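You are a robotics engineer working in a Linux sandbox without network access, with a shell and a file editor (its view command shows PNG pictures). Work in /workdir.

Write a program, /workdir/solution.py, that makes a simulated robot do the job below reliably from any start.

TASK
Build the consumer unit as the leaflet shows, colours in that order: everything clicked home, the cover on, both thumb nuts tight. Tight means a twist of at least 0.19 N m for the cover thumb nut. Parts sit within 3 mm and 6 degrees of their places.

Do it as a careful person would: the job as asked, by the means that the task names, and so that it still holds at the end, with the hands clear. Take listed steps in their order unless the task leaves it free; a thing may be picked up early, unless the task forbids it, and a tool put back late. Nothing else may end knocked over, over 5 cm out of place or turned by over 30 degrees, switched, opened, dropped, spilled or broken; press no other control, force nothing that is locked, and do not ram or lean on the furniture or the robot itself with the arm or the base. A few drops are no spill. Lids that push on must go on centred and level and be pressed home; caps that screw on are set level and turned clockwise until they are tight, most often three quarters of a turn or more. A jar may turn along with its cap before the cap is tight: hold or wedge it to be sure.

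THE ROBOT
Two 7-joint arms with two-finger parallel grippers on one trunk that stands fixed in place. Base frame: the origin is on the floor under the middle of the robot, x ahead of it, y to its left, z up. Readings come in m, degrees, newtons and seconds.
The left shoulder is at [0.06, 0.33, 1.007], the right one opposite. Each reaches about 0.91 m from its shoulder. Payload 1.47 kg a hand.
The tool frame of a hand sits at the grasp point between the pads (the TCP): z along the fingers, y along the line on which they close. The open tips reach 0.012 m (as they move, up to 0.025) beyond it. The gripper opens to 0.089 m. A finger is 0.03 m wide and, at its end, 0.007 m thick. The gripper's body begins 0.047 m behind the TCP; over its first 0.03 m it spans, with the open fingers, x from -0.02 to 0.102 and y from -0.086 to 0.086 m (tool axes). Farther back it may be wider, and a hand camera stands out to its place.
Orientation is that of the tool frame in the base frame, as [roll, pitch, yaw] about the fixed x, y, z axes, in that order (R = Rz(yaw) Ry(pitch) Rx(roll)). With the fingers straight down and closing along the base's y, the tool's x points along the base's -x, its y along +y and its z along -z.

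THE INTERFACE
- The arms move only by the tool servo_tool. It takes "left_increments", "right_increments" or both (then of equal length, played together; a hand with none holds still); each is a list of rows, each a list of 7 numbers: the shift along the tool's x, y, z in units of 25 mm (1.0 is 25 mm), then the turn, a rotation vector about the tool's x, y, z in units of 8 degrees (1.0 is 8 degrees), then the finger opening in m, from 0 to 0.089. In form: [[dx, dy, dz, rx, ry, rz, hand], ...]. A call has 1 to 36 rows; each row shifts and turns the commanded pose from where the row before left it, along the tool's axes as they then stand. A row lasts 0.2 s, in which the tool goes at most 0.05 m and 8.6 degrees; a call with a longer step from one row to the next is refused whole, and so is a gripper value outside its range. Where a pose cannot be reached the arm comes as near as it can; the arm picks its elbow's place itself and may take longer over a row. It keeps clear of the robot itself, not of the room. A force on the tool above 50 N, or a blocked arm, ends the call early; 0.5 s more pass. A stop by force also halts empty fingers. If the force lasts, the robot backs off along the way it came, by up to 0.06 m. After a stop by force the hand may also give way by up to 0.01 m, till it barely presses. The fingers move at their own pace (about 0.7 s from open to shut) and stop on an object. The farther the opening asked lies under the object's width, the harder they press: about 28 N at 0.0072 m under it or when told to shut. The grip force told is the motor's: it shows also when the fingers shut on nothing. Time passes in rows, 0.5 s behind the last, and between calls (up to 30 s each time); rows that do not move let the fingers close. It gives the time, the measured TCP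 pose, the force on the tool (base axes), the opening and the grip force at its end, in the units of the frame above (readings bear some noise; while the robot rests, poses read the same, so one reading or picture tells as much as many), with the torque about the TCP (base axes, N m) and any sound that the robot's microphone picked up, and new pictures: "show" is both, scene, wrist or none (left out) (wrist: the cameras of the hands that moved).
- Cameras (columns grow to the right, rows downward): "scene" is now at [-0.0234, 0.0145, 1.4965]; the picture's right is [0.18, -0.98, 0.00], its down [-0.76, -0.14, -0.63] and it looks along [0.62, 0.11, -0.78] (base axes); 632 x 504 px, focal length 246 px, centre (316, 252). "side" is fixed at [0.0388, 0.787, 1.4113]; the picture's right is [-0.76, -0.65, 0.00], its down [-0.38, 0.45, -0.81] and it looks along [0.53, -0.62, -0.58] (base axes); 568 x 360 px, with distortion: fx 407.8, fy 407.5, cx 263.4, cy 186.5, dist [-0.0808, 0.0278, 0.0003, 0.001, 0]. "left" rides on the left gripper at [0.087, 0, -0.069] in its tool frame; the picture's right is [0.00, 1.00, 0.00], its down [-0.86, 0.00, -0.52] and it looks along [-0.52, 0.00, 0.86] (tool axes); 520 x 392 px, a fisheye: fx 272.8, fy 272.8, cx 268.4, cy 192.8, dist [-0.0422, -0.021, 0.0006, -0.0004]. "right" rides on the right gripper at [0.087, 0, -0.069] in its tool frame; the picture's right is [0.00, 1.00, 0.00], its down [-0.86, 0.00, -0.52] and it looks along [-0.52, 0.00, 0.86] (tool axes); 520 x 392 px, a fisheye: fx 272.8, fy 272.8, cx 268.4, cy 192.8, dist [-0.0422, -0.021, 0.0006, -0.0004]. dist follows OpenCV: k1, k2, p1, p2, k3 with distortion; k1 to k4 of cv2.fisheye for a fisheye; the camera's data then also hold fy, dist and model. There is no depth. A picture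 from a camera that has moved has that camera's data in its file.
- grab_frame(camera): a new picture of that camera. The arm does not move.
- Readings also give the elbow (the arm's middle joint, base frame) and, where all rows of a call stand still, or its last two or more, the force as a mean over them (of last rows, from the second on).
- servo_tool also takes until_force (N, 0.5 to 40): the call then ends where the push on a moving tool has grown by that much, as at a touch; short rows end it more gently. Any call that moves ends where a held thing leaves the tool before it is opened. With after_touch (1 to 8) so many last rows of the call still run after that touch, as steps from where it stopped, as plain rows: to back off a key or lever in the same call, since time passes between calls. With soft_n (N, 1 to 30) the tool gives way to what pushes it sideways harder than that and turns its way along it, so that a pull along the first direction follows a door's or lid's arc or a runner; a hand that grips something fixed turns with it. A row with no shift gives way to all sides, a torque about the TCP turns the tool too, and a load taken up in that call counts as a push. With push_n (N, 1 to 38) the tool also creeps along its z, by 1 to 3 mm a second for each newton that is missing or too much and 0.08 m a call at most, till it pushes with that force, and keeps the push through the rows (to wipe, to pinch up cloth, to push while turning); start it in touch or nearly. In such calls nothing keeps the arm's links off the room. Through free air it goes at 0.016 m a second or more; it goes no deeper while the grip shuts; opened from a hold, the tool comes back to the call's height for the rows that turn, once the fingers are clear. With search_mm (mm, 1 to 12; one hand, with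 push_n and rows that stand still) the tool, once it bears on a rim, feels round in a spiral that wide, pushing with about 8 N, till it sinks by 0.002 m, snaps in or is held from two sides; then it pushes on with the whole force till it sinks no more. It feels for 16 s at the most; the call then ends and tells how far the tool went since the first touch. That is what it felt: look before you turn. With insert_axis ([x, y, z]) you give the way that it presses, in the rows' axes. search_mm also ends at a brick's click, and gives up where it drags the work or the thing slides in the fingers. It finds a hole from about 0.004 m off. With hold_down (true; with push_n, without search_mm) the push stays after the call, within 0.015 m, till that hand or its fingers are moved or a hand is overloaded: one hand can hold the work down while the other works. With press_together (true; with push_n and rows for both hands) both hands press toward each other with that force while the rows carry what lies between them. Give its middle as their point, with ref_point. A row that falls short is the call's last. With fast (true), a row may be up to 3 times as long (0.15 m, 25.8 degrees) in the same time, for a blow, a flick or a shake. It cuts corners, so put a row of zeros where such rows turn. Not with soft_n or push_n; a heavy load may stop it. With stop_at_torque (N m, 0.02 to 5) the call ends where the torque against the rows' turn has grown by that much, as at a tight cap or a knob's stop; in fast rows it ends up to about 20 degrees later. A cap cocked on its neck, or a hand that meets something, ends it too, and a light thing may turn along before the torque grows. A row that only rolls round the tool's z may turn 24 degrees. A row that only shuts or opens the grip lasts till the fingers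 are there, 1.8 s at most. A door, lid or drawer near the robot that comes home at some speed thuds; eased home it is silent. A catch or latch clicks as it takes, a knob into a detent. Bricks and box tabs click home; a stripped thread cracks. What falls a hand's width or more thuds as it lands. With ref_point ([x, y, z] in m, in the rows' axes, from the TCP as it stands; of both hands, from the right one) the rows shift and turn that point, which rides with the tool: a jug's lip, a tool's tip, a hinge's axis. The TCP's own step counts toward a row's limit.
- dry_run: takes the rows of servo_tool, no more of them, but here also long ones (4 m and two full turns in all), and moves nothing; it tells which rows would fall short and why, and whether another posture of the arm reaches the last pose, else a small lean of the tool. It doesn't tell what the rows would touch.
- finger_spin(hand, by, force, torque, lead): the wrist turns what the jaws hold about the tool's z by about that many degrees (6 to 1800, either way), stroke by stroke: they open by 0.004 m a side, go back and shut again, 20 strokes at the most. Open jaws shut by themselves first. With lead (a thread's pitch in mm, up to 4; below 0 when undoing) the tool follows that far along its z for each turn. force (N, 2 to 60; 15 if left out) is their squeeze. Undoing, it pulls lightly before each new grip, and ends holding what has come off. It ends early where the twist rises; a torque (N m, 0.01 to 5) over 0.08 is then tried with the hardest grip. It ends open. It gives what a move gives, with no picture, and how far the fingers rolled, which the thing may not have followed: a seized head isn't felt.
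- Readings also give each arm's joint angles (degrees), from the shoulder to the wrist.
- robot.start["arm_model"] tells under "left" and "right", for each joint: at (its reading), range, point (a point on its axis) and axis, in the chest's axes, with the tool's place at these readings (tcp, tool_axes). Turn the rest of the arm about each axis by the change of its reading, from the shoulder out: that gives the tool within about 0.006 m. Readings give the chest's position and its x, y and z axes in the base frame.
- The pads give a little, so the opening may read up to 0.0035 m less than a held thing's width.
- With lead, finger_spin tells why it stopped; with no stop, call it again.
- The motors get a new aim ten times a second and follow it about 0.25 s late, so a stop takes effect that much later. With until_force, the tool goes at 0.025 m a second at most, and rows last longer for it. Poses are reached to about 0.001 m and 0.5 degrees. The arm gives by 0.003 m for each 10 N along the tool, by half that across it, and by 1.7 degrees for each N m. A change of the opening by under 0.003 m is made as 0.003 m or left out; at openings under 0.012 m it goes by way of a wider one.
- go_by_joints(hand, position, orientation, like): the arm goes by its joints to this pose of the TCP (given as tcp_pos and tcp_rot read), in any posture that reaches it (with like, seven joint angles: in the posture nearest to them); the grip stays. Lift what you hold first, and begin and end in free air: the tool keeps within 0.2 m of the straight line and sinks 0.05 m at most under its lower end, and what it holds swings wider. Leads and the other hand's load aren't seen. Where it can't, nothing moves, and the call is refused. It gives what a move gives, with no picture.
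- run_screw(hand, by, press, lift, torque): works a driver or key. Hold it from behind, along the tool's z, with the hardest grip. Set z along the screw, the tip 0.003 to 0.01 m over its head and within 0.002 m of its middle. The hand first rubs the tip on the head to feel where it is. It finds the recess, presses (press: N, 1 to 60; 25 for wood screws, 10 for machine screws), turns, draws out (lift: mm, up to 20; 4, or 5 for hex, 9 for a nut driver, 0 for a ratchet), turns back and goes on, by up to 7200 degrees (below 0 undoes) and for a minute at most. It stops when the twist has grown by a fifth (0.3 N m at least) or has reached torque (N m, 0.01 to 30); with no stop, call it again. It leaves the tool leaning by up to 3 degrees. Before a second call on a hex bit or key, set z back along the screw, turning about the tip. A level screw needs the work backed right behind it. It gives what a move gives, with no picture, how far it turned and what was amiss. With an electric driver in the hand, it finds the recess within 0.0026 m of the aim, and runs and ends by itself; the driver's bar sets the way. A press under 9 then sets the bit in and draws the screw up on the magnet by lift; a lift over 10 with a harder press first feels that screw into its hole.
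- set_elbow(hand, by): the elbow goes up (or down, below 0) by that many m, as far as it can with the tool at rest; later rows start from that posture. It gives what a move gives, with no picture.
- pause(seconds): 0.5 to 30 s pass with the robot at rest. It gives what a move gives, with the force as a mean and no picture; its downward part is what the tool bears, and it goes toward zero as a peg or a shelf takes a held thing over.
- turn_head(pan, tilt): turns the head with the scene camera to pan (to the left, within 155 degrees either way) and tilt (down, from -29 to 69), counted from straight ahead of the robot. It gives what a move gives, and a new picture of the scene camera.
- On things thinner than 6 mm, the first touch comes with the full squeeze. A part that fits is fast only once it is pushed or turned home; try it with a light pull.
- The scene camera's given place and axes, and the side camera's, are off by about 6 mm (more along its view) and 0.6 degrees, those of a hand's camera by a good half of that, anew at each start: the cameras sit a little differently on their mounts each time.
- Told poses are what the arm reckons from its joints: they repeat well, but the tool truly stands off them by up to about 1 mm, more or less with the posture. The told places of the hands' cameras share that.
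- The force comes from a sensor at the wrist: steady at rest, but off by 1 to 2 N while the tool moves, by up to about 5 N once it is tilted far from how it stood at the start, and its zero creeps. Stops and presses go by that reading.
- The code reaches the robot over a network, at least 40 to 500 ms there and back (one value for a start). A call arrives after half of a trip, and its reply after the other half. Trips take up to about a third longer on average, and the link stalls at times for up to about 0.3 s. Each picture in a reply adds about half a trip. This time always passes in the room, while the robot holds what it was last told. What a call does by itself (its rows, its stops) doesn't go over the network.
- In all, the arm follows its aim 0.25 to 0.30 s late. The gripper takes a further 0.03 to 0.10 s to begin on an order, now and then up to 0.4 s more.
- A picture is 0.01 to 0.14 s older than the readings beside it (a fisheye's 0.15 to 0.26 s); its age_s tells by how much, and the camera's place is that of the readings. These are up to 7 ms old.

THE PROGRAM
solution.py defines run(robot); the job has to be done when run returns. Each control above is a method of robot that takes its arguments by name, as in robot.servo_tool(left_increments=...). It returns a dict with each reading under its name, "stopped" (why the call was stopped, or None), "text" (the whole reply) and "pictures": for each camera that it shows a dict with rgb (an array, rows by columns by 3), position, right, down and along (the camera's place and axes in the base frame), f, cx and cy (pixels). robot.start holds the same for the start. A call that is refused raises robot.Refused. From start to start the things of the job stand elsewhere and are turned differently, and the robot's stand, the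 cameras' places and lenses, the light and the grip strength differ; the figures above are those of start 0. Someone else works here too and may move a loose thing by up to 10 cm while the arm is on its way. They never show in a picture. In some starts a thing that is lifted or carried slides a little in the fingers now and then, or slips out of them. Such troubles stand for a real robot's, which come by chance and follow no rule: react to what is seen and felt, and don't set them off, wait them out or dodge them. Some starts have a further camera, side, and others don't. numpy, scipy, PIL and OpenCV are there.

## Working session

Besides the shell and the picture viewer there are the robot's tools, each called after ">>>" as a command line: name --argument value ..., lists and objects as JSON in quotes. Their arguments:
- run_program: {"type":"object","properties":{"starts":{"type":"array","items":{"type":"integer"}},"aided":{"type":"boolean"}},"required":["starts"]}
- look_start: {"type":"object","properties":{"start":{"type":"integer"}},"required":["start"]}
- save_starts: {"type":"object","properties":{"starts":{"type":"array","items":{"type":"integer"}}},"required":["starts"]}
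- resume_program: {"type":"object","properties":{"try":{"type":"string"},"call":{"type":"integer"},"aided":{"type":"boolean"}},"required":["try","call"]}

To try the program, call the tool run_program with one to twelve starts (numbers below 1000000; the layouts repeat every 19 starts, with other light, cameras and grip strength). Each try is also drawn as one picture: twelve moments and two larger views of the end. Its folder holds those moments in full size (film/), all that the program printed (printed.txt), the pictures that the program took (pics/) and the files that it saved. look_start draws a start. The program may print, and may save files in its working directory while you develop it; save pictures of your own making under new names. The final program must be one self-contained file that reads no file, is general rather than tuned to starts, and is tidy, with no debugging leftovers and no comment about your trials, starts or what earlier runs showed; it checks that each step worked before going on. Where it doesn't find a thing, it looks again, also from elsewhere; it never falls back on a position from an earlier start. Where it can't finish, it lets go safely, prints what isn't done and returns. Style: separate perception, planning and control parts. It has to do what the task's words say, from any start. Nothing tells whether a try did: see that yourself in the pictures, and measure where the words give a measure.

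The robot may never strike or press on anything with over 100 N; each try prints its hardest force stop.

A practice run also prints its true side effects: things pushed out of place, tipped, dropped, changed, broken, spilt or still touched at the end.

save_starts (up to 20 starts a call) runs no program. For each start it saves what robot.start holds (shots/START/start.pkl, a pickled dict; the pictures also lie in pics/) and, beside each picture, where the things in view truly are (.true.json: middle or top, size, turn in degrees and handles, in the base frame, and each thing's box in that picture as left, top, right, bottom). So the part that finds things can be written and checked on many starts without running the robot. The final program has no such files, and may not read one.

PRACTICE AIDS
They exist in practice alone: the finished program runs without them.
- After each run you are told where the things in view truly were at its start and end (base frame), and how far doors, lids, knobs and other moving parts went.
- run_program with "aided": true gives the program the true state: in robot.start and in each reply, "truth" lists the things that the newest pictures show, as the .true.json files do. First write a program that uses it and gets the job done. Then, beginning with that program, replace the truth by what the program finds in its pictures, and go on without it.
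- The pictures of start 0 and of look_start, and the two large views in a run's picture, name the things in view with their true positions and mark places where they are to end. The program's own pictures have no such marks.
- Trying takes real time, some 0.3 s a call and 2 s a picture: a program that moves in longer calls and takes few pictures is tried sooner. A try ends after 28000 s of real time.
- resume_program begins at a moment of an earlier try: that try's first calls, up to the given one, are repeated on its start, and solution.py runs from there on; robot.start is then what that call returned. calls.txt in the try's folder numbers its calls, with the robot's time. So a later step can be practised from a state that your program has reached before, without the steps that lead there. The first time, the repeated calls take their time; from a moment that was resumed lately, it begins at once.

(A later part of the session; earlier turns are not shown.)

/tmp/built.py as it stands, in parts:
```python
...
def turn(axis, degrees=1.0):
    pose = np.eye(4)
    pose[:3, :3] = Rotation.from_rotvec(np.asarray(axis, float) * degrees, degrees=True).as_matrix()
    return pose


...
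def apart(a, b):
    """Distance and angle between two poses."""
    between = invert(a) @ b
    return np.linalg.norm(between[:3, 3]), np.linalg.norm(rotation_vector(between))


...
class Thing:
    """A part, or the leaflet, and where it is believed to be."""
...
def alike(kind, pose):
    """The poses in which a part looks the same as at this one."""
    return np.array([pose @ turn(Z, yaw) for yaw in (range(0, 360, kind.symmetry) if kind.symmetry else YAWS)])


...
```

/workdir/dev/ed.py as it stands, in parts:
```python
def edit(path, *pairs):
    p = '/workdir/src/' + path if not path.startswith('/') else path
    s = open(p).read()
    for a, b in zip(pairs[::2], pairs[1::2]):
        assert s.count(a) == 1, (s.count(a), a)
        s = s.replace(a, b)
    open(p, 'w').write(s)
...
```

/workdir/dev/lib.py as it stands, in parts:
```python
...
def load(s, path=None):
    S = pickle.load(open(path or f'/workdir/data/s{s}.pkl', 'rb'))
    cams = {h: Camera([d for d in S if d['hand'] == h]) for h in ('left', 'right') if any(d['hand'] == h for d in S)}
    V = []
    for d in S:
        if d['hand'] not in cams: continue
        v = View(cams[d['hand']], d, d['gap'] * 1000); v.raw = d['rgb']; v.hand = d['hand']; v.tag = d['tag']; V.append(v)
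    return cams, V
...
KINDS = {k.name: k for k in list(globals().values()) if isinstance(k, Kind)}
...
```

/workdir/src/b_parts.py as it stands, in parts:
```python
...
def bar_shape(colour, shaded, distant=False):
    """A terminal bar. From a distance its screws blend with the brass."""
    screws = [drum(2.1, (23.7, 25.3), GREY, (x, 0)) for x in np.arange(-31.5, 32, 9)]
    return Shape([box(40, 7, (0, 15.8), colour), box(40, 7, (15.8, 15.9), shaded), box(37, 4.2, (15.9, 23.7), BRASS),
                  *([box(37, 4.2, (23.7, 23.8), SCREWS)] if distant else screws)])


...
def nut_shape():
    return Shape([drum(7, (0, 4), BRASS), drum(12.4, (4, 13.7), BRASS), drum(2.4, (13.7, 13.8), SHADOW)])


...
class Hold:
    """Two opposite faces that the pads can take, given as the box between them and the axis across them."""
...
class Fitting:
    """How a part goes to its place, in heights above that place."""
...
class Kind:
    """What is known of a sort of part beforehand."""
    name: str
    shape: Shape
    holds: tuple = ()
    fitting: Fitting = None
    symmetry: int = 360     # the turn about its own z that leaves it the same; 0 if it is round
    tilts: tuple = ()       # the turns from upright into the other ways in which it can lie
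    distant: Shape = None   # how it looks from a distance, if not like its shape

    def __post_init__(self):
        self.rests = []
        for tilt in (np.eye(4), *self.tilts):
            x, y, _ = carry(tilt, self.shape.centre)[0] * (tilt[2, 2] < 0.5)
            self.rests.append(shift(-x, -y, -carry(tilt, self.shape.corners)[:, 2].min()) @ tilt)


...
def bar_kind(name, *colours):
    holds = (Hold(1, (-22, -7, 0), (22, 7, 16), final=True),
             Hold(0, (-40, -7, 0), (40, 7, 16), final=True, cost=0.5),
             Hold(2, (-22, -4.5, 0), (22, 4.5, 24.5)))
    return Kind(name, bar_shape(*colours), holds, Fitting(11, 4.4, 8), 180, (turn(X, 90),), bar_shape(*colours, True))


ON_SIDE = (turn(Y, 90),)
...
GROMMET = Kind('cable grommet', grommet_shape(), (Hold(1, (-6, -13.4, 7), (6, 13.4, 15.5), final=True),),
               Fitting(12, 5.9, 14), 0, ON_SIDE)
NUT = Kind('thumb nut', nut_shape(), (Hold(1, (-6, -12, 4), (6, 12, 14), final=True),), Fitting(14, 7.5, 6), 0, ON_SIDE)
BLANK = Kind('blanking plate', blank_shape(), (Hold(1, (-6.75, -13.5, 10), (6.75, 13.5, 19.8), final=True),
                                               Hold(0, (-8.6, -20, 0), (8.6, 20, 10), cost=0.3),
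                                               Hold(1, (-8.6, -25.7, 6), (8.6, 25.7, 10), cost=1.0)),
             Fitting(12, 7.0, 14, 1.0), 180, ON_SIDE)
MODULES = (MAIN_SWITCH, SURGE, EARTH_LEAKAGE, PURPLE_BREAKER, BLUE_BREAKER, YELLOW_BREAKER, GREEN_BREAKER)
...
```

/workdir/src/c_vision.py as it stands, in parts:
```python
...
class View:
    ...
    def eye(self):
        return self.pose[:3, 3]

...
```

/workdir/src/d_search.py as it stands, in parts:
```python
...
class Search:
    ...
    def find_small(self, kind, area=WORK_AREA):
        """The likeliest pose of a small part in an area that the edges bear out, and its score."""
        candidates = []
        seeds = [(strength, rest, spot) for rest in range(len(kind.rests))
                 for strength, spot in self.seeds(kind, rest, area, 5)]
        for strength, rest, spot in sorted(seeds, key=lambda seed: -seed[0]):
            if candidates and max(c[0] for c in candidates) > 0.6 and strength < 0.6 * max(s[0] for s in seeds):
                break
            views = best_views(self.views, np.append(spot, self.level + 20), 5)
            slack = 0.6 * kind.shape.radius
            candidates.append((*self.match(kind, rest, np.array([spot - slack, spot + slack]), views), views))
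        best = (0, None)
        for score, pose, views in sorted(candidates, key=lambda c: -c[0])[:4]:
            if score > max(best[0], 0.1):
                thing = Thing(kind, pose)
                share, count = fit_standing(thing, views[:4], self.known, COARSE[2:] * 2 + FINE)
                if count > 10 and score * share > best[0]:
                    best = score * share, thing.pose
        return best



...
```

```bash
cd /workdir && cat src/i_job.py; cat dev/mk.py dev/debug.py
```

```text
# ======================================================================================================
# The job
# ======================================================================================================

SURVEY = {'left': ((510, 470), (740, 420), (740, 140), (510, 270), (510, 70)),
          'right': ((510, -430), (740, -380), (740, -140), (510, -250), (510, -70))}
TALLEST_PART, STEPS_PER_PART = 84.0, 14
ROOM_FOR_THE_LOST = Kind('room over the unit for a part that may have fallen on it', Shape([box(160, 110, (0, 125), WHITE)]))


def viewpoint(side, target, distance, yaw=0.0, tilt=0.0):
    """The tool pose from which the camera looks at a point, or the nearest one within reach."""
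    tool = turn(Z, yaw) @ turn(Y, tilt) @ turn(X, 180)
    return within_reach(side, shift(*target - carry(tool @ CAMERA_ON_TOOL, distance * Z)[0]) @ tool, margin=10)


class Assembly:
    """Builds the unit, one step of the leaflet after the other. One hand works at a time; the other is parked."""

    def __init__(self, robot):
        readings = robot.pause(seconds=0.5)
        self.hands = {side: Hand(robot, side, readings) for side in SHOULDERS}
        self.scene = Scene()
        self.hand = None    # the hand at work
        self.held = None    # the step for which it has closed on a part

    # ------------------------------------------------------------------------------ moving about

    def airspace(self, opening=0, over_all=False):
        """The free air for the working hand with what it holds, also once its fingers are at another opening."""
        scene, held = self.scene, self.held
        load = [*hand_points(round(max(self.hand.opening, 0))), *hand_points(round(opening))]
        things = scene.known(held and held.part)
        if held:
            load.append(carry(invert(held.grasp.tool), held.part.kind.shape.edge_samples(8)[0]))
        if scene.lost:
            things.append(Thing(ROOM_FOR_THE_LOST, scene.base.pose))
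        return Airspace(self.hand.side, Relief(things, scene.table), scene.level + TALLEST_PART * over_all, np.vstack(load))

    def fly(self, tool, airspace):
        """Takes the working hand through the air to a pose, by way of its parking place if need be."""
        hand = self.hand
        flight = airspace.flight(hand.joints, hand.aim, tool)
        if flight is None:
            parking = PARKING[hand.side]
            if tool is parking or not airspace.flight(Posture(hand.side, parking).joints(), parking, tool):
                raise Trouble('there is no way through the air')
            self.fly(parking, airspace)
            return self.fly(tool, airspace)
        up, joints, down = flight
        hand.move(up, stride=25)
        hand.swing(down[0], joints)
        hand.move(down[1:])

    def use(self, side):
        if self.hand is not self.hands[side]:
            self.park()
            self.hand = self.hands[side]
        return self.hand

    def park(self):
        if self.hand is not None:
            self.fly(PARKING[self.hand.side], self.airspace(over_all=True))
            self.hand = None

    # ------------------------------------------------------------------------------ looking

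    def photograph(self, side, tools):
        """Views from as many of some poses as the hand can get to."""
        hand, shots = self.use(side), []
        for tool in tools:
            with contextlib.suppress(Trouble):
                airspace = self.airspace(over_all=True)
                self.fly(airspace.above(tool), airspace)
                if hand.opening > 0:
                    hand.set_fingers(0)
                shots.append(hand.snap())
        hand.camera = hand.camera or Camera([picture for picture, _ in shots])
        return [View(hand.camera, *shot) for shot in shots]

    def overview(self, side, spots, yaw=0.0):
        targets = [np.array([*spot, self.scene.level]) for spot in spots]
        return self.photograph(side, [viewpoint(side, target, 330, yaw, -31 * (yaw == 0)) for target in targets])

    def circle(self, side, target, distance):
        """Views of a point from four sides."""
        bearing = np.degrees(np.arctan2(*(target - SHOULDERS[side])[1::-1]))
        return self.photograph(side, [viewpoint(side, target, distance, bearing + roll) for roll in (-125, -50, 50, 125)])

    def survey(self):
        """Looks at the whole table, and at the base from all round."""
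        scene, views = self.scene, []
        for side, hand in self.hands.items():
            hand.swing(PARKING[side], Posture(side, PARKING[side]).joints())
        for side in SURVEY:
            views += self.overview(side, SURVEY[side])
        if not scene.find_base(views):
            raise Trouble('the base is not to be seen')
        for side in reversed(SURVEY):
            views += self.circle(side, scene.base.pose[:3, 3], 270)
        if not scene.calibrate(views):
            raise Trouble('the base does not look as it should')
        scene.find_missing(views)

    def look_closely(self, part, views, area, last):
        """Finds a part that may have fallen, first roughly in some views and then from close by."""
        scene = self.scene
        scene.find_fallen(part, views, area, last)
        rough = Thing(part.kind, last if part.pose is None else part.pose)
        side = min(SHOULDERS, key=lambda side: abs(rough.centre[1] - SHOULDERS[side][1]) - 200 * (self.hands[side] is self.hand))
        views = self.circle(side, rough.centre, 200 + part.kind.shape.radius / 2) + best_views(views, rough.centre, 2)
        slack = 50 + part.kind.shape.radius
        scene.find_fallen(part, views, rough.centre[:2] + np.array([[-slack], [slack]]), rough.pose)

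    def find_again(self, thing):
        """Looks for a thing: round where it was last, then all over the table, then from other sides."""
        scene, views = self.scene, []
        last = scene.lost.setdefault(thing, scene.base.pose)
        spots = sorted(((side, spot) for side in SURVEY for spot in SURVEY[side]),
                       key=lambda item: np.linalg.norm(item[1] - last[:2, 3]))
        for batch, yaw, area in ((spots[:3], 0, last[:2, 3] + [[-170], [170]]), (spots[3:], 0, WORK_AREA),
                                 (spots, 70, WORK_AREA), (spots, -70, WORK_AREA)):
            if thing.pose is not None:
                break
            for side in sorted({side for side, _ in batch}, key=lambda side: self.hands[side] is not self.hand):
                views += self.overview(side, [spot for owner, spot in batch if owner == side], yaw)
            scene.forget_gone(views)
            scene.find_missing(views, area)
            self.look_closely(thing, views[-10:], area, last)
        del scene.lost[thing]

    # ------------------------------------------------------------------------------ one step

    def take(self, step):
        """Looks at a part from close by and takes it. Returns False if things no longer lie as planned."""
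        scene, part, grasp, hand = self.scene, step.part, step.grasp, self.use(step.side)
        before, opening = part.pose, opening_for(grasp.width)
        lookout = self.airspace(opening).above(step.source @ grasp.tool @ shift(z=-HOVER))
        self.fly(lookout, self.airspace(opening, over_all=apart(hand.aim, lookout)[0] > 150))
        hand.set_fingers(opening)
        scene.check(hand.look(), part)
        if scene.lost or max(apart(before, part.pose)) > 4:
            return False
        tool, airspace = part.pose @ invert(before) @ step.source @ grasp.tool, self.airspace(opening)
        self.fly(airspace.above(tool), airspace)
        self.held = step
        pick_up(hand, airspace.way_down(hand.aim, tool), grasp.width)
        return True

    def carry_to(self, tool):
        """Carries the held part to above a pose of the tool, and returns the free air."""
        airspace = self.airspace()
        self.fly(airspace.above(tool), airspace)
        if not self.hand.holds(self.held.grasp.width):
            raise Trouble('the part has slipped out of the fingers')
        return airspace

    def let_go(self, pose):
        self.hand.set_fingers(opening_for(self.held.grasp.width))
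        self.held.part.pose, self.held = pose, None

    def put_down(self, pose):
        tool = pose @ self.held.grasp.tool
        airspace = self.carry_to(tool)
        set_down(self.hand, airspace.way_down(self.hand.aim, raised(tool, 6)))
        self.let_go(pose)

    def install(self, step):
        scene, hand, kind, fitting = self.scene, self.hand, step.part.kind, step.part.kind.fitting
        place = invert(scene.base.pose) @ step.target
        airspace = self.carry_to(step.target @ step.grasp.tool)
        view = hand.look()
        grip = scene.track_in_hand(step.part, view, step.grasp)
        if grip is None:
            raise Trouble('the part has turned in the fingers')
        scene.track_base(view)
        goal = scene.base.pose @ place
        seat = goal @ grip
        entry = shift(*fitting.sidestep * scene.base.pose[:3, 0]) @ raised(seat, fitting.entry)
        way_down = airspace.way_down(hand.aim, entry)
        hand.move(way_down[:1] * 2)
        if hand.feel(way_down, 6):
            raise Trouble('the part met something above its place')
        if kind is COVER:
            lower_over(hand, seat, fitting)
        elif kind is NUT:
            Screwing(hand, seat, goal[:2, 3], step.grasp.width).run()
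        elif not click_home(hand, seat, fitting):
            self.let_go(goal)
            top = carry(goal, kind.shape.corners[:, 2].max() * Z)[0]
            press_home(hand, shift(*top - carry(seat, finger_reach(0) * Z)[0]) @ seat)
        step.part.fitted = True
        if self.held:
            self.let_go(goal)

    def empty_hand(self):
        """After trouble: puts a part that is still held back where it came from, and has it looked for."""
        step, hand = self.held, self.hand
        if step is not None:
            if hand.holds(step.grasp.width):
                self.put_down(step.source)
            else:
                self.let_go(step.source if hand.opening > step.grasp.width else hand.pose @ invert(step.grasp.tool))
                airspace = self.airspace()
                hand.move(airspace.climb(hand.aim, airspace.above(hand.aim)[2, 3])[1:])
            self.scene.lose(step.part)

    # ------------------------------------------------------------------------------ the whole

    def fit(self, kind, place):
        """Brings one part of a kind to a place in the base, in as many steps as that takes."""
        scene, banned = self.scene, []
        for _ in range(STEPS_PER_PART):
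            step = None
            try:
                self.empty_hand()
                while scene.lost:
                    self.find_again(next(iter(scene.lost)))
                if all(part.pose is None for part in scene.loose(kind)):
                    self.find_again(scene.loose(kind)[0])
                step = choose_step(scene, kind, scene.base.pose @ place, banned)
                if step is None:
                    break
                if self.take(step):
                    if step.final:
                        return self.install(step)
                    self.put_down(step.target)
                    if not Thing(step.part.kind, step.source).lies_flat(scene.level):
                        scene.lose(step.part)
            except Trouble:
                if step is not None:
                    banned.append(step.source @ step.grasp.tool)
        raise Trouble(f'the {kind.name} could not be brought to its place')

    def build(self):
        if self.scene.table is None:
            self.survey()
        for kind, place in BUILD[len(BUILD) - len(self.scene.loose()):]:
            self.fit(kind, place)

    def stand_back(self):
        for action in (self.empty_hand, self.empty_hand, self.park):
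            with contextlib.suppress(Trouble):
                action()


def run(robot):
    assembly = Assembly(robot)
    try:
        assembly.build()
    except Trouble as trouble:
        print(f'Stopped, as {trouble}. Not fitted:', ', '.join(part.kind.name for part in assembly.scene.loose()))
    assembly.stand_back()
"""mk.py [run-folder call] [+extra.py]: builds solution.py with the development wrapper; 'final' builds it bare."""
import sys, glob, pickle, base64
src = ''.join(open(f).read() for f in sorted(glob.glob('/workdir/src/*.py')))
args = [a for a in sys.argv[1:] if not a.startswith('+')]
if args != ['final']:
    state, n0 = None, 0
    if args:
        n0 = int(args[1]); S = pickle.load(open(f'/workdir/{args[0]}/states.pkl', 'rb'))[n0]; state = base64.b64encode(pickle.dumps(S)).decode()
    src += open('/workdir/dev/debug.py').read() + f'STATE, N0 = {state!r}, {n0}\n'
    src += ''.join(open(a[1:]).read() for a in sys.argv[1:] if a.startswith('+'))
compile(src, 'solution.py', 'exec'); open('/workdir/solution.py', 'w').write(src)


# ---- development wrapper
import pickle, base64, time, traceback
np.set_printoptions(precision=1, suppress=True, linewidth=200)
LOG = open('log.txt', 'w')
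def log(*a): print(*a, file=LOG, flush=True)
KINDS = {k.name: k for k in list(globals().values()) if isinstance(k, Kind)}
class Spy:
    def __init__(s, robot, n0): s.r, s.n, s.clock, s.start, s.Refused, s.last = robot, n0, 0, robot.start, robot.Refused, None
    def __getattr__(s, name):
        f = getattr(s.r, name)
        def g(**kw):
            s.n += 1
            try: r = f(**kw)
            except s.Refused as e: log('      #%d %s REFUSED' % (s.n, name), str(e)[:200]); raise
            if 'clock' in r: s.clock = r['clock']; s.last = r
            extra = [l[:150] for l in r['text'].split('\n') if l and not l.startswith(('clock', 'left_', 'right_', 'chest', 'head pan', 'left joints', 'right joints', 'every row', 'truth', 'heard: snap', 'stops so far')) and 'as much as was asked' not in l]
            if extra: log('      #%d %s' % (s.n, name), extra)
            return r
        return g
def dump_state(A):
    sc = A.scene; things = (sc.base, sc.leaflet, *sc.parts)
    return dict(n=G['spy'].n, level=sc.level, table=sc.table, things=[(t.pose, t.fitted) for t in things], lost={things.index(t): v for t, v in sc.lost.items()},
                busy=A.hand and A.hand.side, hands={h: (x.aim, x.opening, x.camera.__dict__) for h, x in A.hands.items()})
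def load_state(A, S):
    sc = A.scene; things = (sc.base, sc.leaflet, *sc.parts); sc.level, sc.table = S['level'], S['table']
    for t, (p, f) in zip(things, S['things']): t.pose, t.fitted = p, f
    sc.lost = {things[i]: v for i, v in S['lost'].items()}; A.hand = A.hands.get(S['busy'])
    for h, (aim, op, cam) in S['hands'].items():
        x = A.hands[h]; x.aim, x.opening = aim, op; x.camera = Camera.__new__(Camera); x.camera.__dict__.update(cam)
def wrap(cls, name, before=None, after=None):
    f = getattr(cls, name) if not isinstance(cls, dict) else cls[name]
    def g(*a, **k):
        c = before(*a, **k) if before else None
        try: r = f(*a, **k)
        except Trouble as e:
            if not getattr(e, 'told', 0): log('   TROUBLE in', name, e); e.told = 1
            raise
        if after: after(c, r, *a, **k)
        return r
    if isinstance(cls, dict): cls[name] = g
    else: setattr(cls, name, g)
def delta(a, b):
    d = invert(a) @ b; return np.r_[d[:3, 3], rotation_vector(d)]
STATES, SHOTS, G = {}, [], {}
def b_plan(*a):
    G.pop('verbose', 0); STATES[G['spy'].n] = dump_state(G['A']); return time.process_time()
def a_plan(t, st, sc, kind, *r):
    G.pop('seat', 0); R = G['spy']
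    if st is None: return log('#%d NO PLAN' % R.n, kind.name)
    g = st.grasp; a, b = st.source @ g.tool, st.target @ g.tool
    log(f'#{R.n} t{R.clock:.0f} {st.part.kind.name} r{st.part.rest} {st.source[:2, 3].round()} {st.side} w{g.width:.0f} lean {lean_of(a):.0f}/{lean_of(b):.0f} roll {Posture(st.side, a).roll:.0f}/{Posture(st.side, b).roll:.0f}',
        'FINAL' if st.final else f'-> {st.target[:2, 3].round()}', 'tip', (g.tool @ shift(z=finger_reach(g.width)))[:3, 3], f'c{st.cost:.1f} cpu{time.process_time() - t:.1f}')
wrap(globals(), 'choose_step', b_plan, a_plan)
def a_snap(c, r, h):
    d = dict(r[0]); A = G['A']; d.update(hand=h.side, gap=r[1] / 1000, tag=h.robot.n, state=dump_state(A) if all(x.camera for x in A.hands.values()) else None, truth=h.robot.last.get('truth'),
        held=A.held and (A.scene.parts.index(A.held.part), A.held.grasp.tool, A.held.grasp.width))
    d['rgb'] = cv2.imencode('.png', d['rgb'])[1]; SHOTS.append(d)
wrap(Hand, 'snap', None, a_snap)
def a_swing(c, r, h, tool, joints, *a):
    if np.abs(h.joints - joints).max() > 12 or apart(h.pose, tool)[0] > 3: log('      swing #%d off' % h.robot.n, joints.round(), h.joints.round(), np.round(apart(h.pose, tool), 1))
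wrap(Hand, 'swing', None, a_swing)
wrap(Scene, 'check', lambda s, v, t: t.pose, lambda p, r, s, v, t: log('   check #%d' % G['spy'].n, 'lost' if t.pose is None else delta(p, t.pose), [x.kind.name for x in s.lost] or ''))
wrap(Scene, 'track_base', lambda s, v: s.base.pose, lambda p, r, s, v: log('   base #%d' % G['spy'].n, delta(p, s.base.pose)[[0, 1, 5]], s.base.pose[:2, 3]))
def a_feel(c, r, h, poses, force, stride=5):
    if 'seat' in G: log('     feel', force, r, G['A'].scene.base.pose[:3, :3].T @ (h.pose - G['seat'])[:3, 3], 'CLICK' * h.latched, 'gap %.1f' % h.gap)
    elif r and (force > 3 or abs(h.height_over(poses[-1]) - 10) > 1.5): log('     feel', force, 'stopped %.1f above' % h.height_over(poses[-1]))
wrap(Hand, 'feel', None, a_feel)
def a_tight(c, r, S, idle, readings): log('     tighten', r, 'stroke', G.get('strokes'), 'angle %.0f gap %.1f' % (S.angle, S.hand.gap), ' '.join('%.2f' % x for x in readings[c:]))
wrap(Screwing, 'tighten', lambda S, i, r: len(r), a_tight)
def a_turn(c, r, S, angle, *a, **k):
    if k: G['strokes'] += 1; G['nutlog'].append('%.0f/%.0f' % (np.linalg.norm(S.hand.force), S.hand.gap * 10 - 230))
wrap(Screwing, 'turn_to', None, a_turn)
wrap(Screwing, 'run', lambda S: G.update(strokes=0, nutlog=[], seat=S.seat), lambda c, r, S: log('     force/gap', *G['nutlog'], 't%.0f' % G['spy'].clock))
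def true_of(thing):
    c = [(np.array(t['centre']) * 1000 - thing.centre, t['tilt']) for t in G['spy'].last.get('truth', []) if thing.kind.name.split()[0] in t['name']]
    return min(c, key=lambda c: np.linalg.norm(c[0]), default='')
_support = support
def support(contours, pose):
    G['support'] = r = _support(contours, pose); return r
wrap(Scene, 'track_in_hand', None, lambda c, r, s, t, v, g: log('   inhand', delta(g.tool, invert(t.pose) @ v.tool), np.round(G['support'], 2), 'NONE' if r is None else 'used' * (r is not g.tool), 'true', *true_of(Thing(t.kind, v.tool @ invert(g.tool)))))
for fn in ('click_home', 'lower_over', 'press_home'):
    if fn in globals(): wrap(globals(), fn, lambda h, seat, *a: G.update(seat=seat), lambda *a: G.pop('seat', 0))
wrap(globals(), 'pick_up', lambda *a: G.pop('seat', 0), lambda c, r, h, tool, w: abs(h.gap - w) > 0.6 and log('   picked gap %.1f' % h.gap))
for fn in ('take', 'install', 'put_down', 'empty_hand', 'park'): wrap(Assembly, fn)
wrap(Assembly, 'find_again', lambda A, t: A.scene.lost.get(t), lambda c, r, A, t: log('   found again #%d' % G['spy'].n, t.kind.name, c is not None and c[:2, 3], '->', *([None] if t.pose is None else (t.centre, t.rest, 'flat' if t.lies_flat(A.scene.level) else t.pose[2, :3].round(2).tolist(), *true_of(t)))))
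wrap(FallenSearch, 'find', None, lambda c, r, F, *a: log('     fallen #%d %.2f' % (G['spy'].n, r[0]), Thing(F.kind, r[1]).centre, r[1][2, :3].round(2).tolist()))
def a_survey(c, r, A):
    sc = A.scene; log('survey: level', sc.level, 'base', sc.base.pose[:2, 3], 'missing', [t.kind.name for t in (sc.leaflet, *sc.parts) if t.pose is None], 'cpu %.0f' % time.process_time())
wrap(Assembly, 'survey', None, a_survey)
_init = Assembly.__init__
def init(A, robot):
    _init(A, robot); G['A'] = A
    if STATE: load_state(A, pickle.loads(base64.b64decode(STATE)))
Assembly.__init__ = init
_run = run
def run(robot):
    spy = G['spy'] = Spy(robot, N0)
    try: _run(spy)
    except Exception: log(traceback.format_exc()[-700:]); print('EXC', traceback.format_exc()[-100:])
    log('end #%d t%.0f cpu %.0f' % (spy.n, spy.clock, time.process_time()), 'loose', [p.kind.name for p in G['A'].scene.loose()])
    pickle.dump(STATES, open('states.pkl', 'wb')); pickle.dump(SHOTS, open('shots.pkl', 'wb'))
```

```bash
cd /workdir && cat dev/see_all.py dev/plan_all.py dev/lib.py dev/brief.py; cat dev/err_hand.py; ls data
```

```text
"""see_all.py layouts...: the survey's perception on saved views against the truth; saves data/sceneN.pkl"""
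exec(open('dev/lib.py').read())
for s in map(int, sys.argv[1:]):
    t0 = time.process_time(); cams, V = load(s); sc = Scene()
    ok = sc.find_base(V[:10]), sc.calibrate(V); sc.find_missing(V)
    T = [t for t in truth(s)]; out = []
    for p in sc.parts:
        if p.pose is None: out.append('MISSING ' + p.kind.name); continue
        key = p.kind.name.split()[0] if 'bar' not in p.kind.name else p.kind.name
        c = [(np.linalg.norm(t[1][:2] - p.centre[:2]), t) for t in T if p.kind.name.replace('thumb ', '') in t[0].replace('thumb ', '')]
        d, t = min(c, key=lambda c: c[0]) if c else (99, None)
        if d > 6 or p.kind is SURGE or (p.kind in (NEUTRAL_BAR, EARTH_BAR) and p.rest == 0): out.append('%s r%d d%.0f' % (p.kind.name, p.rest, d))
    print(s, ok, out, 'cpu %.0f' % (time.process_time() - t0), flush=True)
    pickle.dump(([(t.kind.name, t.pose) for t in (sc.base, sc.leaflet, *sc.parts)], {h: c.mount for h, c in cams.items()}, sc.table), open(f'data/scene{s}.pkl', 'wb'))
"""plan_all.py mincost layouts...: plans whole jobs offline, flights included."""
exec(open('dev/lib.py').read())
def desc(st):
    g=st.grasp; a=st.source@g.tool; b=st.target@g.tool
    return f"{st.side[0].upper()} w{g.width:.0f} lean{lean_of(a):.0f}/{lean_of(b):.0f} roll{Posture(st.side,a).roll:.0f}/{Posture(st.side,b).roll:.0f}" + ('' if st.final else f' ->{st.target[:2,3].round()}')
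class Fake:
    def __init__(s,side): s.side=side; s.aim=PARKING[side]; s.joints=Posture(side,s.aim).joints(); s.opening=0; s.top=0
    def move(s,poses,stride=0):
        for p in poses:
            j=solve_joints(s.side,p,s.joints)
            if j is None: raise Trouble(f'leg unreachable {p[:3,3].round()} {s.joints.round()}')
            s.joints,s.aim=j,p
    def swing(s,t,j): s.aim,s.joints=t,j; s.top=max(s.top,t[2,3])
LAST=[]
_fl=Airspace.flight
def flight(s,j,a,b):
    LAST[:]=[j.round(),a[:3,3].round(),b[:3,3].round(),round(float(lean_of(a))),round(float(lean_of(b))),Posture(s.side,b).roll.round()]; r=_fl(s,j,a,b)
    return r
Airspace.flight=flight
def act(A,st):
    h=A.use(st.side); g=st.grasp; op=opening_for(g.width); tool=st.source@g.tool
    look=A.airspace(op).above(tool@shift(z=-HOVER)); A.fly(look,A.airspace(op,over_all=apart(h.aim,look)[0]>150)); h.opening=op
    a=A.airspace(op); A.fly(a.above(tool),a); h.move(a.way_down(h.aim,tool)); A.held=st; h.opening=g.width-9; h.top=0
    tool=st.target@g.tool; a=A.airspace(); A.fly(a.above(tool),a); h.move(a.way_down(h.aim,tool)); h.opening=op
    return h.top
for s in map(int,sys.argv[2:]):
    sc=scene(s,False); t0=time.time(); n=0
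    A=Assembly.__new__(Assembly); A.scene=sc; A.hands={h:Fake(h) for h in SHOULDERS}; A.hand=A.held=None
    for kind,place in BUILD:
        goal=sc.base.pose@place; t=time.time()
        c=[p for p in sc.loose(kind) if p.pose is not None]
        if not c: print('  missing',kind.name); continue
        line=[]; r=None; first=0
        for k in range(7):
            st=choose_step(sc,kind,goal,[])
            if not st: line.append('NO PLAN'); c[0].pose=goal; c[0].fitted=True; first=99; break
            n+=1; first=max(first,st.cost+20*(st.part.kind is not kind))
            if r is None: r=(st.part.rest, st.part.pose[:2,3].round())
            line.append(('' if st.part.kind is kind else f'[{st.part.kind.name}] ')+desc(st))
            try:
                top=act(A,st)
                if top>1010: line.append(f'HIGH {top:.0f}'); first=99
            except Trouble as e:
                import traceback; line.append(f'TROUBLE {e} held={bool(A.held)} ' + '>'.join(f.name for f in traceback.extract_tb(e.__traceback__)) + str(LAST)); first=99; first=99; A.hands={h:Fake(h) for h in SHOULDERS}; A.hand=None
            A.held=None; st.part.pose=st.target
            if st.final: st.part.fitted=True; break
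        if first>float(sys.argv[1]) or kind.name==os.environ.get('K'): print(f'  {kind.name[:9]:9} {r} c{first:.1f} t{time.time()-t:.1f}', ' | '.join(line))
    print('layout',s,'steps',n,'time',round(time.time()-t0),flush=True)
import sys, glob, pickle, time, re, os
_src = ''.join(open(f).read() for f in sorted(glob.glob('/workdir/src/*.py')))
open('/tmp/built.py', 'w').write(_src)
exec(compile(_src, '/tmp/built.py', 'exec'))
np.set_printoptions(precision=2, suppress=True, linewidth=200)
def load(s, path=None):
    S = pickle.load(open(path or f'/workdir/data/s{s}.pkl', 'rb'))
    cams = {h: Camera([d for d in S if d['hand'] == h]) for h in ('left', 'right') if any(d['hand'] == h for d in S)}
    V = []
    for d in S:
        if d['hand'] not in cams: continue
        v = View(cams[d['hand']], d, d['gap'] * 1000); v.raw = d['rgb']; v.hand = d['hand']; v.tag = d['tag']; V.append(v)
    return cams, V
def truth(s):
    out = []; cur = None
    for l in open('/workdir/data/all.txt'):
        if l.startswith('=='): cur = int(l.split()[-1]); continue
        if cur == s % 19:
            m = re.match(r'\s*(.*?) (\[.*?\]) (\[.*?\]) (\S+) (\S+)', l)
            out.append((m[1], np.array(eval(m[2])) * 1000, float(m[4]), float(m[5])))
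    return out
def overlay(v, things, sc=2, fingers=True):
    raw = v.raw if hasattr(v, 'raw') else np.clip(v.rgb * 220, 0, 255).astype(np.uint8)
    im = cv2.resize(raw[:, :, ::-1], None, fx=sc, fy=sc, interpolation=cv2.INTER_CUBIC).copy()
    if fingers:
        cs, _ = cv2.findContours(cv2.resize(v.clear, None, fx=sc, fy=sc).astype(np.uint8), cv2.RETR_LIST, cv2.CHAIN_APPROX_NONE); cv2.drawContours(im, cs, -1, (0, 255, 255), 1)
    for t in things:
        c = Contour(v, t, [o for o in things if o is not t])
        if not len(c.points): continue
        for u, k in zip((c.project(t.pose)[0] + 0.5) * sc - 0.5, c.contrasting):
            cv2.circle(im, (int(u[0] * 16), int(u[1] * 16)), 10, (255, 0, 255) if k else (255, 255, 0), -1, cv2.LINE_AA, 4)
    return im
def sheet(ims, cols, fn):
    H = max(i.shape[0] for i in ims); W = max(i.shape[1] for i in ims)
    m = np.zeros((H * -(-len(ims) // cols), W * min(cols, len(ims)), 3), np.uint8)
    for j, i in enumerate(ims): m[j // cols * H:j // cols * H + i.shape[0], j % cols * W:j % cols * W + i.shape[1]] = i
    cv2.imwrite(fn, m)
KINDS = {k.name: k for k in list(globals().values()) if isinstance(k, Kind)}
def scene(s, views=True):
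    T, m, tb = pickle.load(open(f'/workdir/data/scene{s}.pkl', 'rb')); sc = Scene(); sc.table = tb
    for t, (n, p) in zip((sc.base, sc.leaflet, *sc.parts), T): t.pose = p
    if not views: return sc
    cams, V = load(s)
    for h in cams: cams[h].mount = m[h]
    return sc, V
def shots(run):
    S = pickle.load(open(glob.glob(f'/workdir/runs/{run}*')[0] + '/shots.pkl', 'rb'))
    for d in S: d['rgb'] = cv2.imdecode(d['rgb'], 1)
    return {d['tag']: d for d in S}
def restore(S):
    sc = Scene(); things = (sc.base, sc.leaflet, *sc.parts); sc.level, sc.table = S['level'], S['table']
    for t, (p, f) in zip(things, S['things']): t.pose, t.fitted = p, f
    cams = {}
    for h, (aim, op, cam) in S['hands'].items(): cams[h] = Camera.__new__(Camera); cams[h].__dict__.update(cam)
    return sc, cams
def view_of(d):
    sc, cams = restore(d['state']); v = View(cams[d['hand']], d, d['gap'] * 1000); v.raw = d['rgb']; v.hand = d['hand']; return sc, v
"""brief.py run...: the log without the uneventful lines"""
import sys, re, glob
for r in sys.argv[1:]:
  for f in sorted(glob.glob(f'/workdir/runs/{r}*/log.txt')):
    print('==', f.split('/')[-2]); blocks = re.split(r'\n(?=#|end |survey)', open(f).read())
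    for b in blocks:
        if re.search('TROUBLE|NO PLAN|lost|found again|stopped in|stopped .[lr]|pop|thud|crack|Trace|^end |used|out of reach|off .', b.replace('the torque grew', 'TG').replace('stopped in row', 'sir') if 'torque grew' in b else b) or b.count('feel') > 2:
            L = [re.sub(r' +', ' ', l).replace('; the commanded pose is now the measured one', '')[:150] for l in b.split('\n') if not re.match(r'\s+(base|check #\d+ \[.*\] $)|.*REFUSED|.*torque grew', l)]
            print(re.sub(r' c\d+.*cpu.*', '', L[0]), *L[1:], sep='\n  ')
"""err_hand.py runs...: the in-hand fit against the plan and the truth, in the tool frame"""
exec(open('dev/lib.py').read())
SP = eval(os.environ.get('SP', '[3, 0.3, 3, 0.5, 3]'))
rows = {}
for r in sys.argv[1:]:
    for n, d in shots(r).items():
        if not d['held']: continue
        sc, v = view_of(d); i, g, w = d['held']; t = sc.parts[i]; plan = v.tool @ invert(g)
        tip = shift(z=finger_reach(w) - 5)
        def apply(values): t.pose = v.tool @ tip @ nudge(values) @ invert(g @ tip); apply.v = values
        cs = fit(t, [v], sc.known(t), apply, [*SP, 0.5 if t.kind.symmetry else 1e-3], COARSE * 2 + FINE)
        share, count = support(cs, t.pose); p0 = Thing(t.kind, plan); s0 = support([Contour(v, p0, sc.known(t))], plan)[0]
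        moved = np.abs(np.concatenate([((c.project(t.pose)[0] - c.project(plan)[0]) * c.project(plan)[1]).sum(1) for c in cs]))
        c = [np.array(x['centre']) * 1000 - p0.centre for x in d['truth'] or [] if t.kind.name.split()[0] in x['name']]
        e = min(c, key=np.linalg.norm) @ v.tool[:3, :3] if c else np.full(3, np.nan)
        key = (t.kind.name if t.kind not in MODULES else 'module').split()[-1]
        rows.setdefault(key, []).append((r[9:], n, round(w), *apply.v[[0, 2, 4]], share, s0, np.percentile(moved, 90), *e[[0, 2]]))
for k, L in sorted(rows.items()):
    a = np.array([l[3:] for l in L]); print(k, len(L), 'median', np.nanmedian(a, 0), 'sd', np.nanstd(a, 0)[:3])
    for l in L:
        if np.abs(l[3:5]).max() > 2 or abs(l[5]) > 3 or l[6] < 0.7: print('      ', l[:3], np.array(l[3:]))
all.txt
old
s0.pkl
s1.pkl
s10.pkl
s11.pkl
s12.pkl
s13.pkl
s14.pkl
s15.pkl
s16.pkl
s17.pkl
s18.pkl
s2.pkl
s3.pkl
s4.pkl
s5.pkl
s6.pkl
s7.pkl
s8.pkl
s9.pkl
scene0.pkl
scene1.pkl
scene10.pkl
scene11.pkl
scene12.pkl
scene13.pkl
scene14.pkl
scene15.pkl
scene16.pkl
scene17.pkl
scene18.pkl
scene2.pkl
scene3.pkl
scene4.pkl
scene5.pkl
scene6.pkl
scene7.pkl
scene8.pkl
scene9.pkl
```

```bash
cd /workdir && export OMP_NUM_THREADS=1 OPENBLAS_NUM_THREADS=1 && mkdir -p data/old2 && cp data/scene*.pkl data/old2/ && (python dev/see_all.py 0 1 2 3 4 5 6 7 8 9 > /tmp/see_a.txt 2>&1 & python dev/see_all.py 10 11 12 13 14 15 16 17 18 > /tmp/see_b.txt 2>&1; wait); cat /tmp/see_a.txt /tmp/see_b.txt
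```

```text
0 (True, np.True_) ['surge module r1 d0', 'thumb nut r0 d496', 'blanking plate r0 d157'] cpu 28
1 (True, np.True_) ['surge module r2 d1', 'thumb nut r0 d196', 'blanking plate r0 d263'] cpu 32
2 (True, np.True_) ['surge module r1 d1', 'thumb nut r0 d307', 'blanking plate r0 d242'] cpu 32
3 (True, np.True_) ['surge module r2 d1', 'thumb nut r0 d86', 'blanking plate r0 d446'] cpu 30
4 (True, np.True_) ['surge module r0 d1', 'thumb nut r0 d113', 'blanking plate r0 d104'] cpu 31
5 (True, np.True_) ['surge module r1 d1', 'thumb nut r0 d106', 'blanking plate r0 d81'] cpu 37
6 (True, np.True_) ['surge module r2 d2', 'thumb nut r0 d382', 'blanking plate r0 d301'] cpu 34
7 (True, np.True_) ['surge module r2 d1', 'thumb nut r0 d367', 'blanking plate r0 d245'] cpu 30
8 (True, np.True_) ['surge module r2 d1', 'thumb nut r0 d251', 'blanking plate r0 d151'] cpu 35
9 (True, np.True_) ['surge module r1 d2', 'thumb nut r1 d147', 'blanking plate r0 d255'] cpu 31
10 (True, np.True_) ['surge module r1 d1', 'thumb nut r0 d415', 'blanking plate r0 d256'] cpu 32
11 (True, np.True_) ['surge module r2 d1', 'thumb nut r0 d74', 'blanking plate r0 d114'] cpu 35
12 (True, np.True_) ['surge module r2 d1', 'thumb nut r0 d120', 'blanking plate r0 d276'] cpu 32
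13 (True, np.True_) ['surge module r2 d1', 'thumb nut r0 d197', 'blanking plate r0 d496'] cpu 33
14 (True, np.True_) ['surge module r2 d0', 'thumb nut r0 d137', 'blanking plate r0 d263'] cpu 32
15 (True, np.True_) ['surge module r2 d1', 'thumb nut r0 d308', 'blanking plate r0 d418'] cpu 34
16 (True, np.True_) ['surge module r2 d1', 'thumb nut r0 d138', 'blanking plate r0 d114'] cpu 30
17 (True, np.True_) ['neutral bar r0 d0', 'surge module r1 d1', 'thumb nut r0 d238', 'blanking plate r0 d119'] cpu 33
18 (True, np.True_) ['surge module r1 d2', 'thumb nut r0 d155', 'blanking plate r0 d295'] cpu 31
```

```bash
cd /workdir && export OMP_NUM_THREADS=1 OPENBLAS_NUM_THREADS=1 && cat > /tmp/cmp.py <<'E'
exec(open('dev/lib.py').read())
for s in range(19):
    N = pickle.load(open(f'data/scene{s}.pkl','rb'))[0]; O = pickle.load(open(f'data/old2/scene{s}.pkl','rb'))[0]
    out=[]
    for n,p in N:
        t=Thing(KINDS[n],p)
        c=[Thing(KINDS[m],q) for m,q in O if m==n and q is not None]
        o=min(c,key=lambda o:np.linalg.norm(o.centre-t.centre))
        d=np.linalg.norm(o.centre-t.centre); a=min(apart(x,o.pose)[1] for x in alike(t.kind,t.pose))
        if d>1.2 or (a>3 and t.kind.symmetry) or t.rest!=o.rest: out.append(f'{n} d{d:.1f} a{a:.0f} r{o.rest}>{t.rest}')
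    print(s,out)
E
python /tmp/cmp.py; grep -A22 '== .* 9$' data/all.txt
```

```text
0 ['cable grommet d2.8 a90 r0>1', 'cable grommet d2.7 a90 r0>1', 'neutral bar d1.7 a0 r1>1', 'earth bar d1.3 a0 r1>1']
1 ['cable grommet d2.7 a90 r0>1', 'cable grommet d2.7 a90 r0>1', 'neutral bar d1.6 a0 r1>1', 'earth bar d1.5 a0 r1>1']
2 ['cable grommet d2.7 a90 r0>1', 'neutral bar d1.4 a0 r1>1', 'earth bar d1.5 a0 r1>1']
3 ['cable grommet d2.8 a90 r0>1', 'neutral bar d1.4 a0 r1>1', 'earth bar d1.5 a0 r1>1']
4 ['cable grommet d2.8 a90 r0>1', 'neutral bar d1.6 a0 r1>1', 'earth bar d1.5 a0 r1>1']
5 ['neutral bar d1.7 a0 r1>1']
6 ['cable grommet d2.7 a90 r0>1', 'cable grommet d3.0 a90 r0>1', 'neutral bar d1.3 a0 r1>1', 'earth bar d1.5 a0 r1>1']
7 ['cable grommet d2.7 a90 r0>1', 'cable grommet d3.0 a90 r0>1', 'neutral bar d1.5 a0 r1>1', 'earth bar d1.6 a0 r1>1']
8 ['cable grommet d2.8 a90 r0>1', 'neutral bar d1.8 a0 r1>1', 'earth bar d1.5 a0 r1>1']
9 ['cable grommet d3.0 a90 r0>1', 'neutral bar d1.5 a0 r1>1', 'earth bar d1.9 a0 r1>1', 'thumb nut d6.9 a90 r0>1']
10 ['neutral bar d1.5 a0 r1>1', 'earth bar d1.3 a0 r1>1']
11 ['neutral bar d1.6 a0 r1>1', 'earth bar d1.8 a0 r1>1']
12 ['cable grommet d2.8 a90 r0>1', 'cable grommet d2.9 a90 r0>1', 'neutral bar d1.7 a0 r1>1', 'earth bar d1.4 a0 r1>1']
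13 ['cable grommet d3.8 a90 r0>1', 'neutral bar d1.7 a0 r1>1', 'earth bar d1.5 a0 r1>1', 'surge module d0.0 a180 r1>2']
14 ['neutral bar d1.5 a0 r1>1']
15 ['cable grommet d2.9 a90 r0>1', 'earth bar d1.4 a0 r1>1']
16 ['neutral bar d1.3 a0 r1>1']
17 ['cable grommet d2.7 a90 r0>1', 'cable grommet d2.7 a90 r0>1', 'earth bar d1.4 a0 r1>1']
18 ['cable grommet d2.7 a90 r0>1', 'neutral bar d1.8 a0 r1>1', 'earth bar d1.4 a0 r1>1']
== start 9
   blanking plate [0.516, -0.099, 0.75] [0.017, 0.052, 0.02] -16.0 0 [0.74, 0.76] 
   blue breaker [0.761, -0.208, 0.778] [0.018, 0.082, 0.077] -86.0 0 [0.74, 0.817] 
   cable grommet [0.488, -0.352, 0.751] [0.027, 0.027, 0.022] 141.0 0 [0.74, 0.762] 
   cable grommet [0.515, 0.183, 0.751] [0.027, 0.027, 0.022] 176.0 0 [0.74, 0.762] 
   consumer unit cover [0.72, 0.411, 0.761] [0.29, 0.19, 0.042] -15.0 0 [0.74, 0.782] 
   cover thumb nut [0.554, -0.021, 0.747] [0.023, 0.023, 0.014] 131.0 0 [0.74, 0.754] 
   earth bar [0.501, 0.071, 0.747] [0.08, 0.014, 0.024] 95.0 90 [0.74, 0.754] 
   earth leakage module [0.677, -0.371, 0.758] [0.036, 0.082, 0.077] -14.0 90 [0.74, 0.775] 
   green breaker [0.509, -0.22, 0.778] [0.018, 0.082, 0.077] -90.0 0 [0.74, 0.817] 
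   green breaker [0.633, -0.201, 0.778] [0.018, 0.082, 0.077] -69.0 0 [0.74, 0.817] 
   main switch module [0.854, -0.353, 0.758] [0.036, 0.082, 0.077] 169.0 90 [0.74, 0.775] 
   neutral bar [0.63, 0.25, 0.747] [0.08, 0.014, 0.024] 176.0 90 [0.74, 0.754] 
   purple breaker [0.506, -0.181, 0.778] [0.018, 0.082, 0.077] -95.0 0 [0.74, 0.817] 
   purple breaker [0.635, -0.257, 0.778] [0.018, 0.082, 0.077] -91.0 0 [0.74, 0.817] 
   surge module [0.67, -0.49, 0.749] [0.018, 0.082, 0.068] -47.0 90 [0.74, 0.758] 
   yellow breaker [0.676, -0.297, 0.778] [0.018, 0.082, 0.077] -92.0 0 [0.74, 0.817] 
== start 10
   blanking plate [0.733, -0.382, 0.75] [0.017, 0.052, 0.02] 133.0 0 [0.74, 0.76] 
   blue breaker [0.763, -0.319, 0.778] [0.018, 0.082, 0.077] -101.0 0 [0.74, 0.817] 
   cable grommet [0.414, -0.249, 0.751] [0.027, 0.027, 0.022] 172.0 0 [0.74, 0.762] 
   cable grommet [0.73, -0.182, 0.751] [0.027, 0.027, 0.022] 36.0 0 [0.74, 0.762] 
   consumer unit cover [0.591, 0.383, 0.761] [0.29, 0.19, 0.042] 98.0 0 [0.74, 0.782] 
```

```bash
cd /workdir && cat dev/ed.py && python - <<'E'
import sys; sys.path.insert(0,'dev')
from ed import *
edit('src/b_parts.py', """    tilts: tuple = ()       # the turns from upright into the other ways in which it can lie
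    distant: Shape = None   # how it looks from a distance, if not like its shape

    def __post_init__(self):
        self.rests = []
        for tilt in (np.eye(4), *self.tilts):""", """    tilts: tuple = ()       # the turns from upright into the other ways in which it is laid out
    falls: tuple = ()       # the turns into the ways in which it lies only after a fall
    distant: Shape = None   # how it looks from a distance, if not like its shape

    def __post_init__(self):
        self.rests = []
        for tilt in (np.eye(4), *self.tilts, *self.falls):""")
edit('src/b_parts.py', "180, (turn(X, 90),), bar_shape(*colours, True))", "180, (turn(X, 90),), distant=bar_shape(*colours, True))")
edit('src/b_parts.py', "Fitting(12, 5.9, 14), 0, ON_SIDE)", "Fitting(12, 5.9, 14), 0, falls=ON_SIDE)")
edit('src/b_parts.py', "NUT = Kind('thumb nut', nut_shape(), (Hold(1, (-6, -12, 4), (6, 12, 14), final=True),), Fitting(14, 7.5, 6), 0, ON_SIDE)", "NUT = Kind('thumb nut', nut_shape(), (Hold(1, (-6, -12, 4), (6, 12, 14), final=True),),\n           Fitting(14, 7.5, 6), 0, falls=ON_SIDE)")
edit('src/b_parts.py', "Fitting(12, 7.0, 14, 1.0), 180, ON_SIDE)", "Fitting(12, 7.0, 14, 1.0), 180, falls=ON_SIDE)")
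edit('src/d_search.py', "for rest in range(len(kind.rests))", "for rest in range(1 + len(kind.tilts))")
E
export OMP_NUM_THREADS=1 OPENBLAS_NUM_THREADS=1; (python dev/see_all.py 0 1 2 3 4 5 6 7 8 9 > /tmp/see_a.txt 2>&1 & python dev/see_all.py 10 11 12 13 14 15 16 17 18 > /tmp/see_b.txt 2>&1; wait); grep -h 'MISS\|False\|Error' /tmp/see_a.txt /tmp/see_b.txt; sed -i 's/d>1.2/d>2.0/' /tmp/cmp.py; python /tmp/cmp.py
```

```text
def edit(path, *pairs):
    p = '/workdir/src/' + path if not path.startswith('/') else path
    s = open(p).read()
    for a, b in zip(pairs[::2], pairs[1::2]):
        assert s.count(a) == 1, (s.count(a), a)
        s = s.replace(a, b)
    open(p, 'w').write(s)
def between(path, a, b, new):
    p = '/workdir/src/' + path; s = open(p).read(); i = s.index(a); j = s.index(b, i + 1) if b else len(s)
    open(p, 'w').write(s[:i] + new + s[j:])
0 ['cable grommet d2.8 a90 r0>1', 'cable grommet d2.7 a90 r0>1']
1 ['cable grommet d2.7 a90 r0>1', 'cable grommet d2.7 a90 r0>1']
2 ['cable grommet d2.7 a90 r0>1']
3 ['cable grommet d2.8 a90 r0>1']
4 ['cable grommet d2.8 a90 r0>1']
5 []
6 ['cable grommet d2.7 a90 r0>1', 'cable grommet d3.0 a90 r0>1']
7 ['cable grommet d2.7 a90 r0>1', 'cable grommet d3.0 a90 r0>1']
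8 ['cable grommet d2.8 a90 r0>1']
9 ['cable grommet d3.0 a90 r0>1', 'thumb nut d6.9 a90 r0>1']
10 []
11 []
12 ['cable grommet d2.8 a90 r0>1', 'cable grommet d2.9 a90 r0>1']
13 ['cable grommet d3.8 a90 r0>1', 'surge module d0.0 a180 r1>2']
14 []
15 ['cable grommet d2.9 a90 r0>1']
16 []
17 ['cable grommet d2.7 a90 r0>1', 'cable grommet d2.7 a90 r0>1']
18 ['cable grommet d2.7 a90 r0>1']Traceback (most recent call last):
  File "<stdin>", line 3, in <module>
  File "/workdir/dev/ed.py", line 3, in edit
    s = open(p).read()
        ~~~~^^^
FileNotFoundError: [Errno 2] No such file or directory: '/workdir/src/src/b_parts.py'
```

```bash
cd /workdir && python - <<'E'
import sys; sys.path.insert(0,'dev')
from ed import *
edit('b_parts.py', """    tilts: tuple = ()       # the turns from upright into the other ways in which it can lie
    distant: Shape = None   # how it looks from a distance, if not like its shape

    def __post_init__(self):
        self.rests = []
        for tilt in (np.eye(4), *self.tilts):""", """    tilts: tuple = ()       # the turns from upright into the other ways in which it is laid out
    falls: tuple = ()       # the turns into the ways in which it lies only after a fall
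    distant: Shape = None   # how it looks from a distance, if not like its shape

    def __post_init__(self):
        self.rests = []
        for tilt in (np.eye(4), *self.tilts, *self.falls):""")
edit('b_parts.py', "180, (turn(X, 90),), bar_shape(*colours, True))", "180, (turn(X, 90),), distant=bar_shape(*colours, True))")
edit('b_parts.py', "Fitting(12, 5.9, 14), 0, ON_SIDE)", "Fitting(12, 5.9, 14), 0, falls=ON_SIDE)")
edit('b_parts.py', "NUT = Kind('thumb nut', nut_shape(), (Hold(1, (-6, -12, 4), (6, 12, 14), final=True),), Fitting(14, 7.5, 6), 0, ON_SIDE)", "NUT = Kind('thumb nut', nut_shape(), (Hold(1, (-6, -12, 4), (6, 12, 14), final=True),),\n           Fitting(14, 7.5, 6), 0, falls=ON_SIDE)")
edit('b_parts.py', "Fitting(12, 7.0, 14, 1.0), 180, ON_SIDE)", "Fitting(12, 7.0, 14, 1.0), 180, falls=ON_SIDE)")
edit('d_search.py', "for rest in range(len(kind.rests))", "for rest in range(1 + len(kind.tilts))")
E
export OMP_NUM_THREADS=1 OPENBLAS_NUM_THREADS=1; (python dev/see_all.py 0 1 2 3 4 5 6 7 8 9 > /tmp/see_a.txt 2>&1 & python dev/see_all.py 10 11 12 13 14 15 16 17 18 > /tmp/see_b.txt 2>&1; wait); grep -h 'MISS\|False\|Error' /tmp/see_a.txt /tmp/see_b.txt; python /tmp/cmp.py
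```

```text
0 []
1 []
2 []
3 []
4 []
5 []
6 []
7 []
8 []
9 []
10 []
11 []
12 []
13 ['surge module d0.0 a180 r1>2']
14 []
15 []
16 []
17 []
18 []
```

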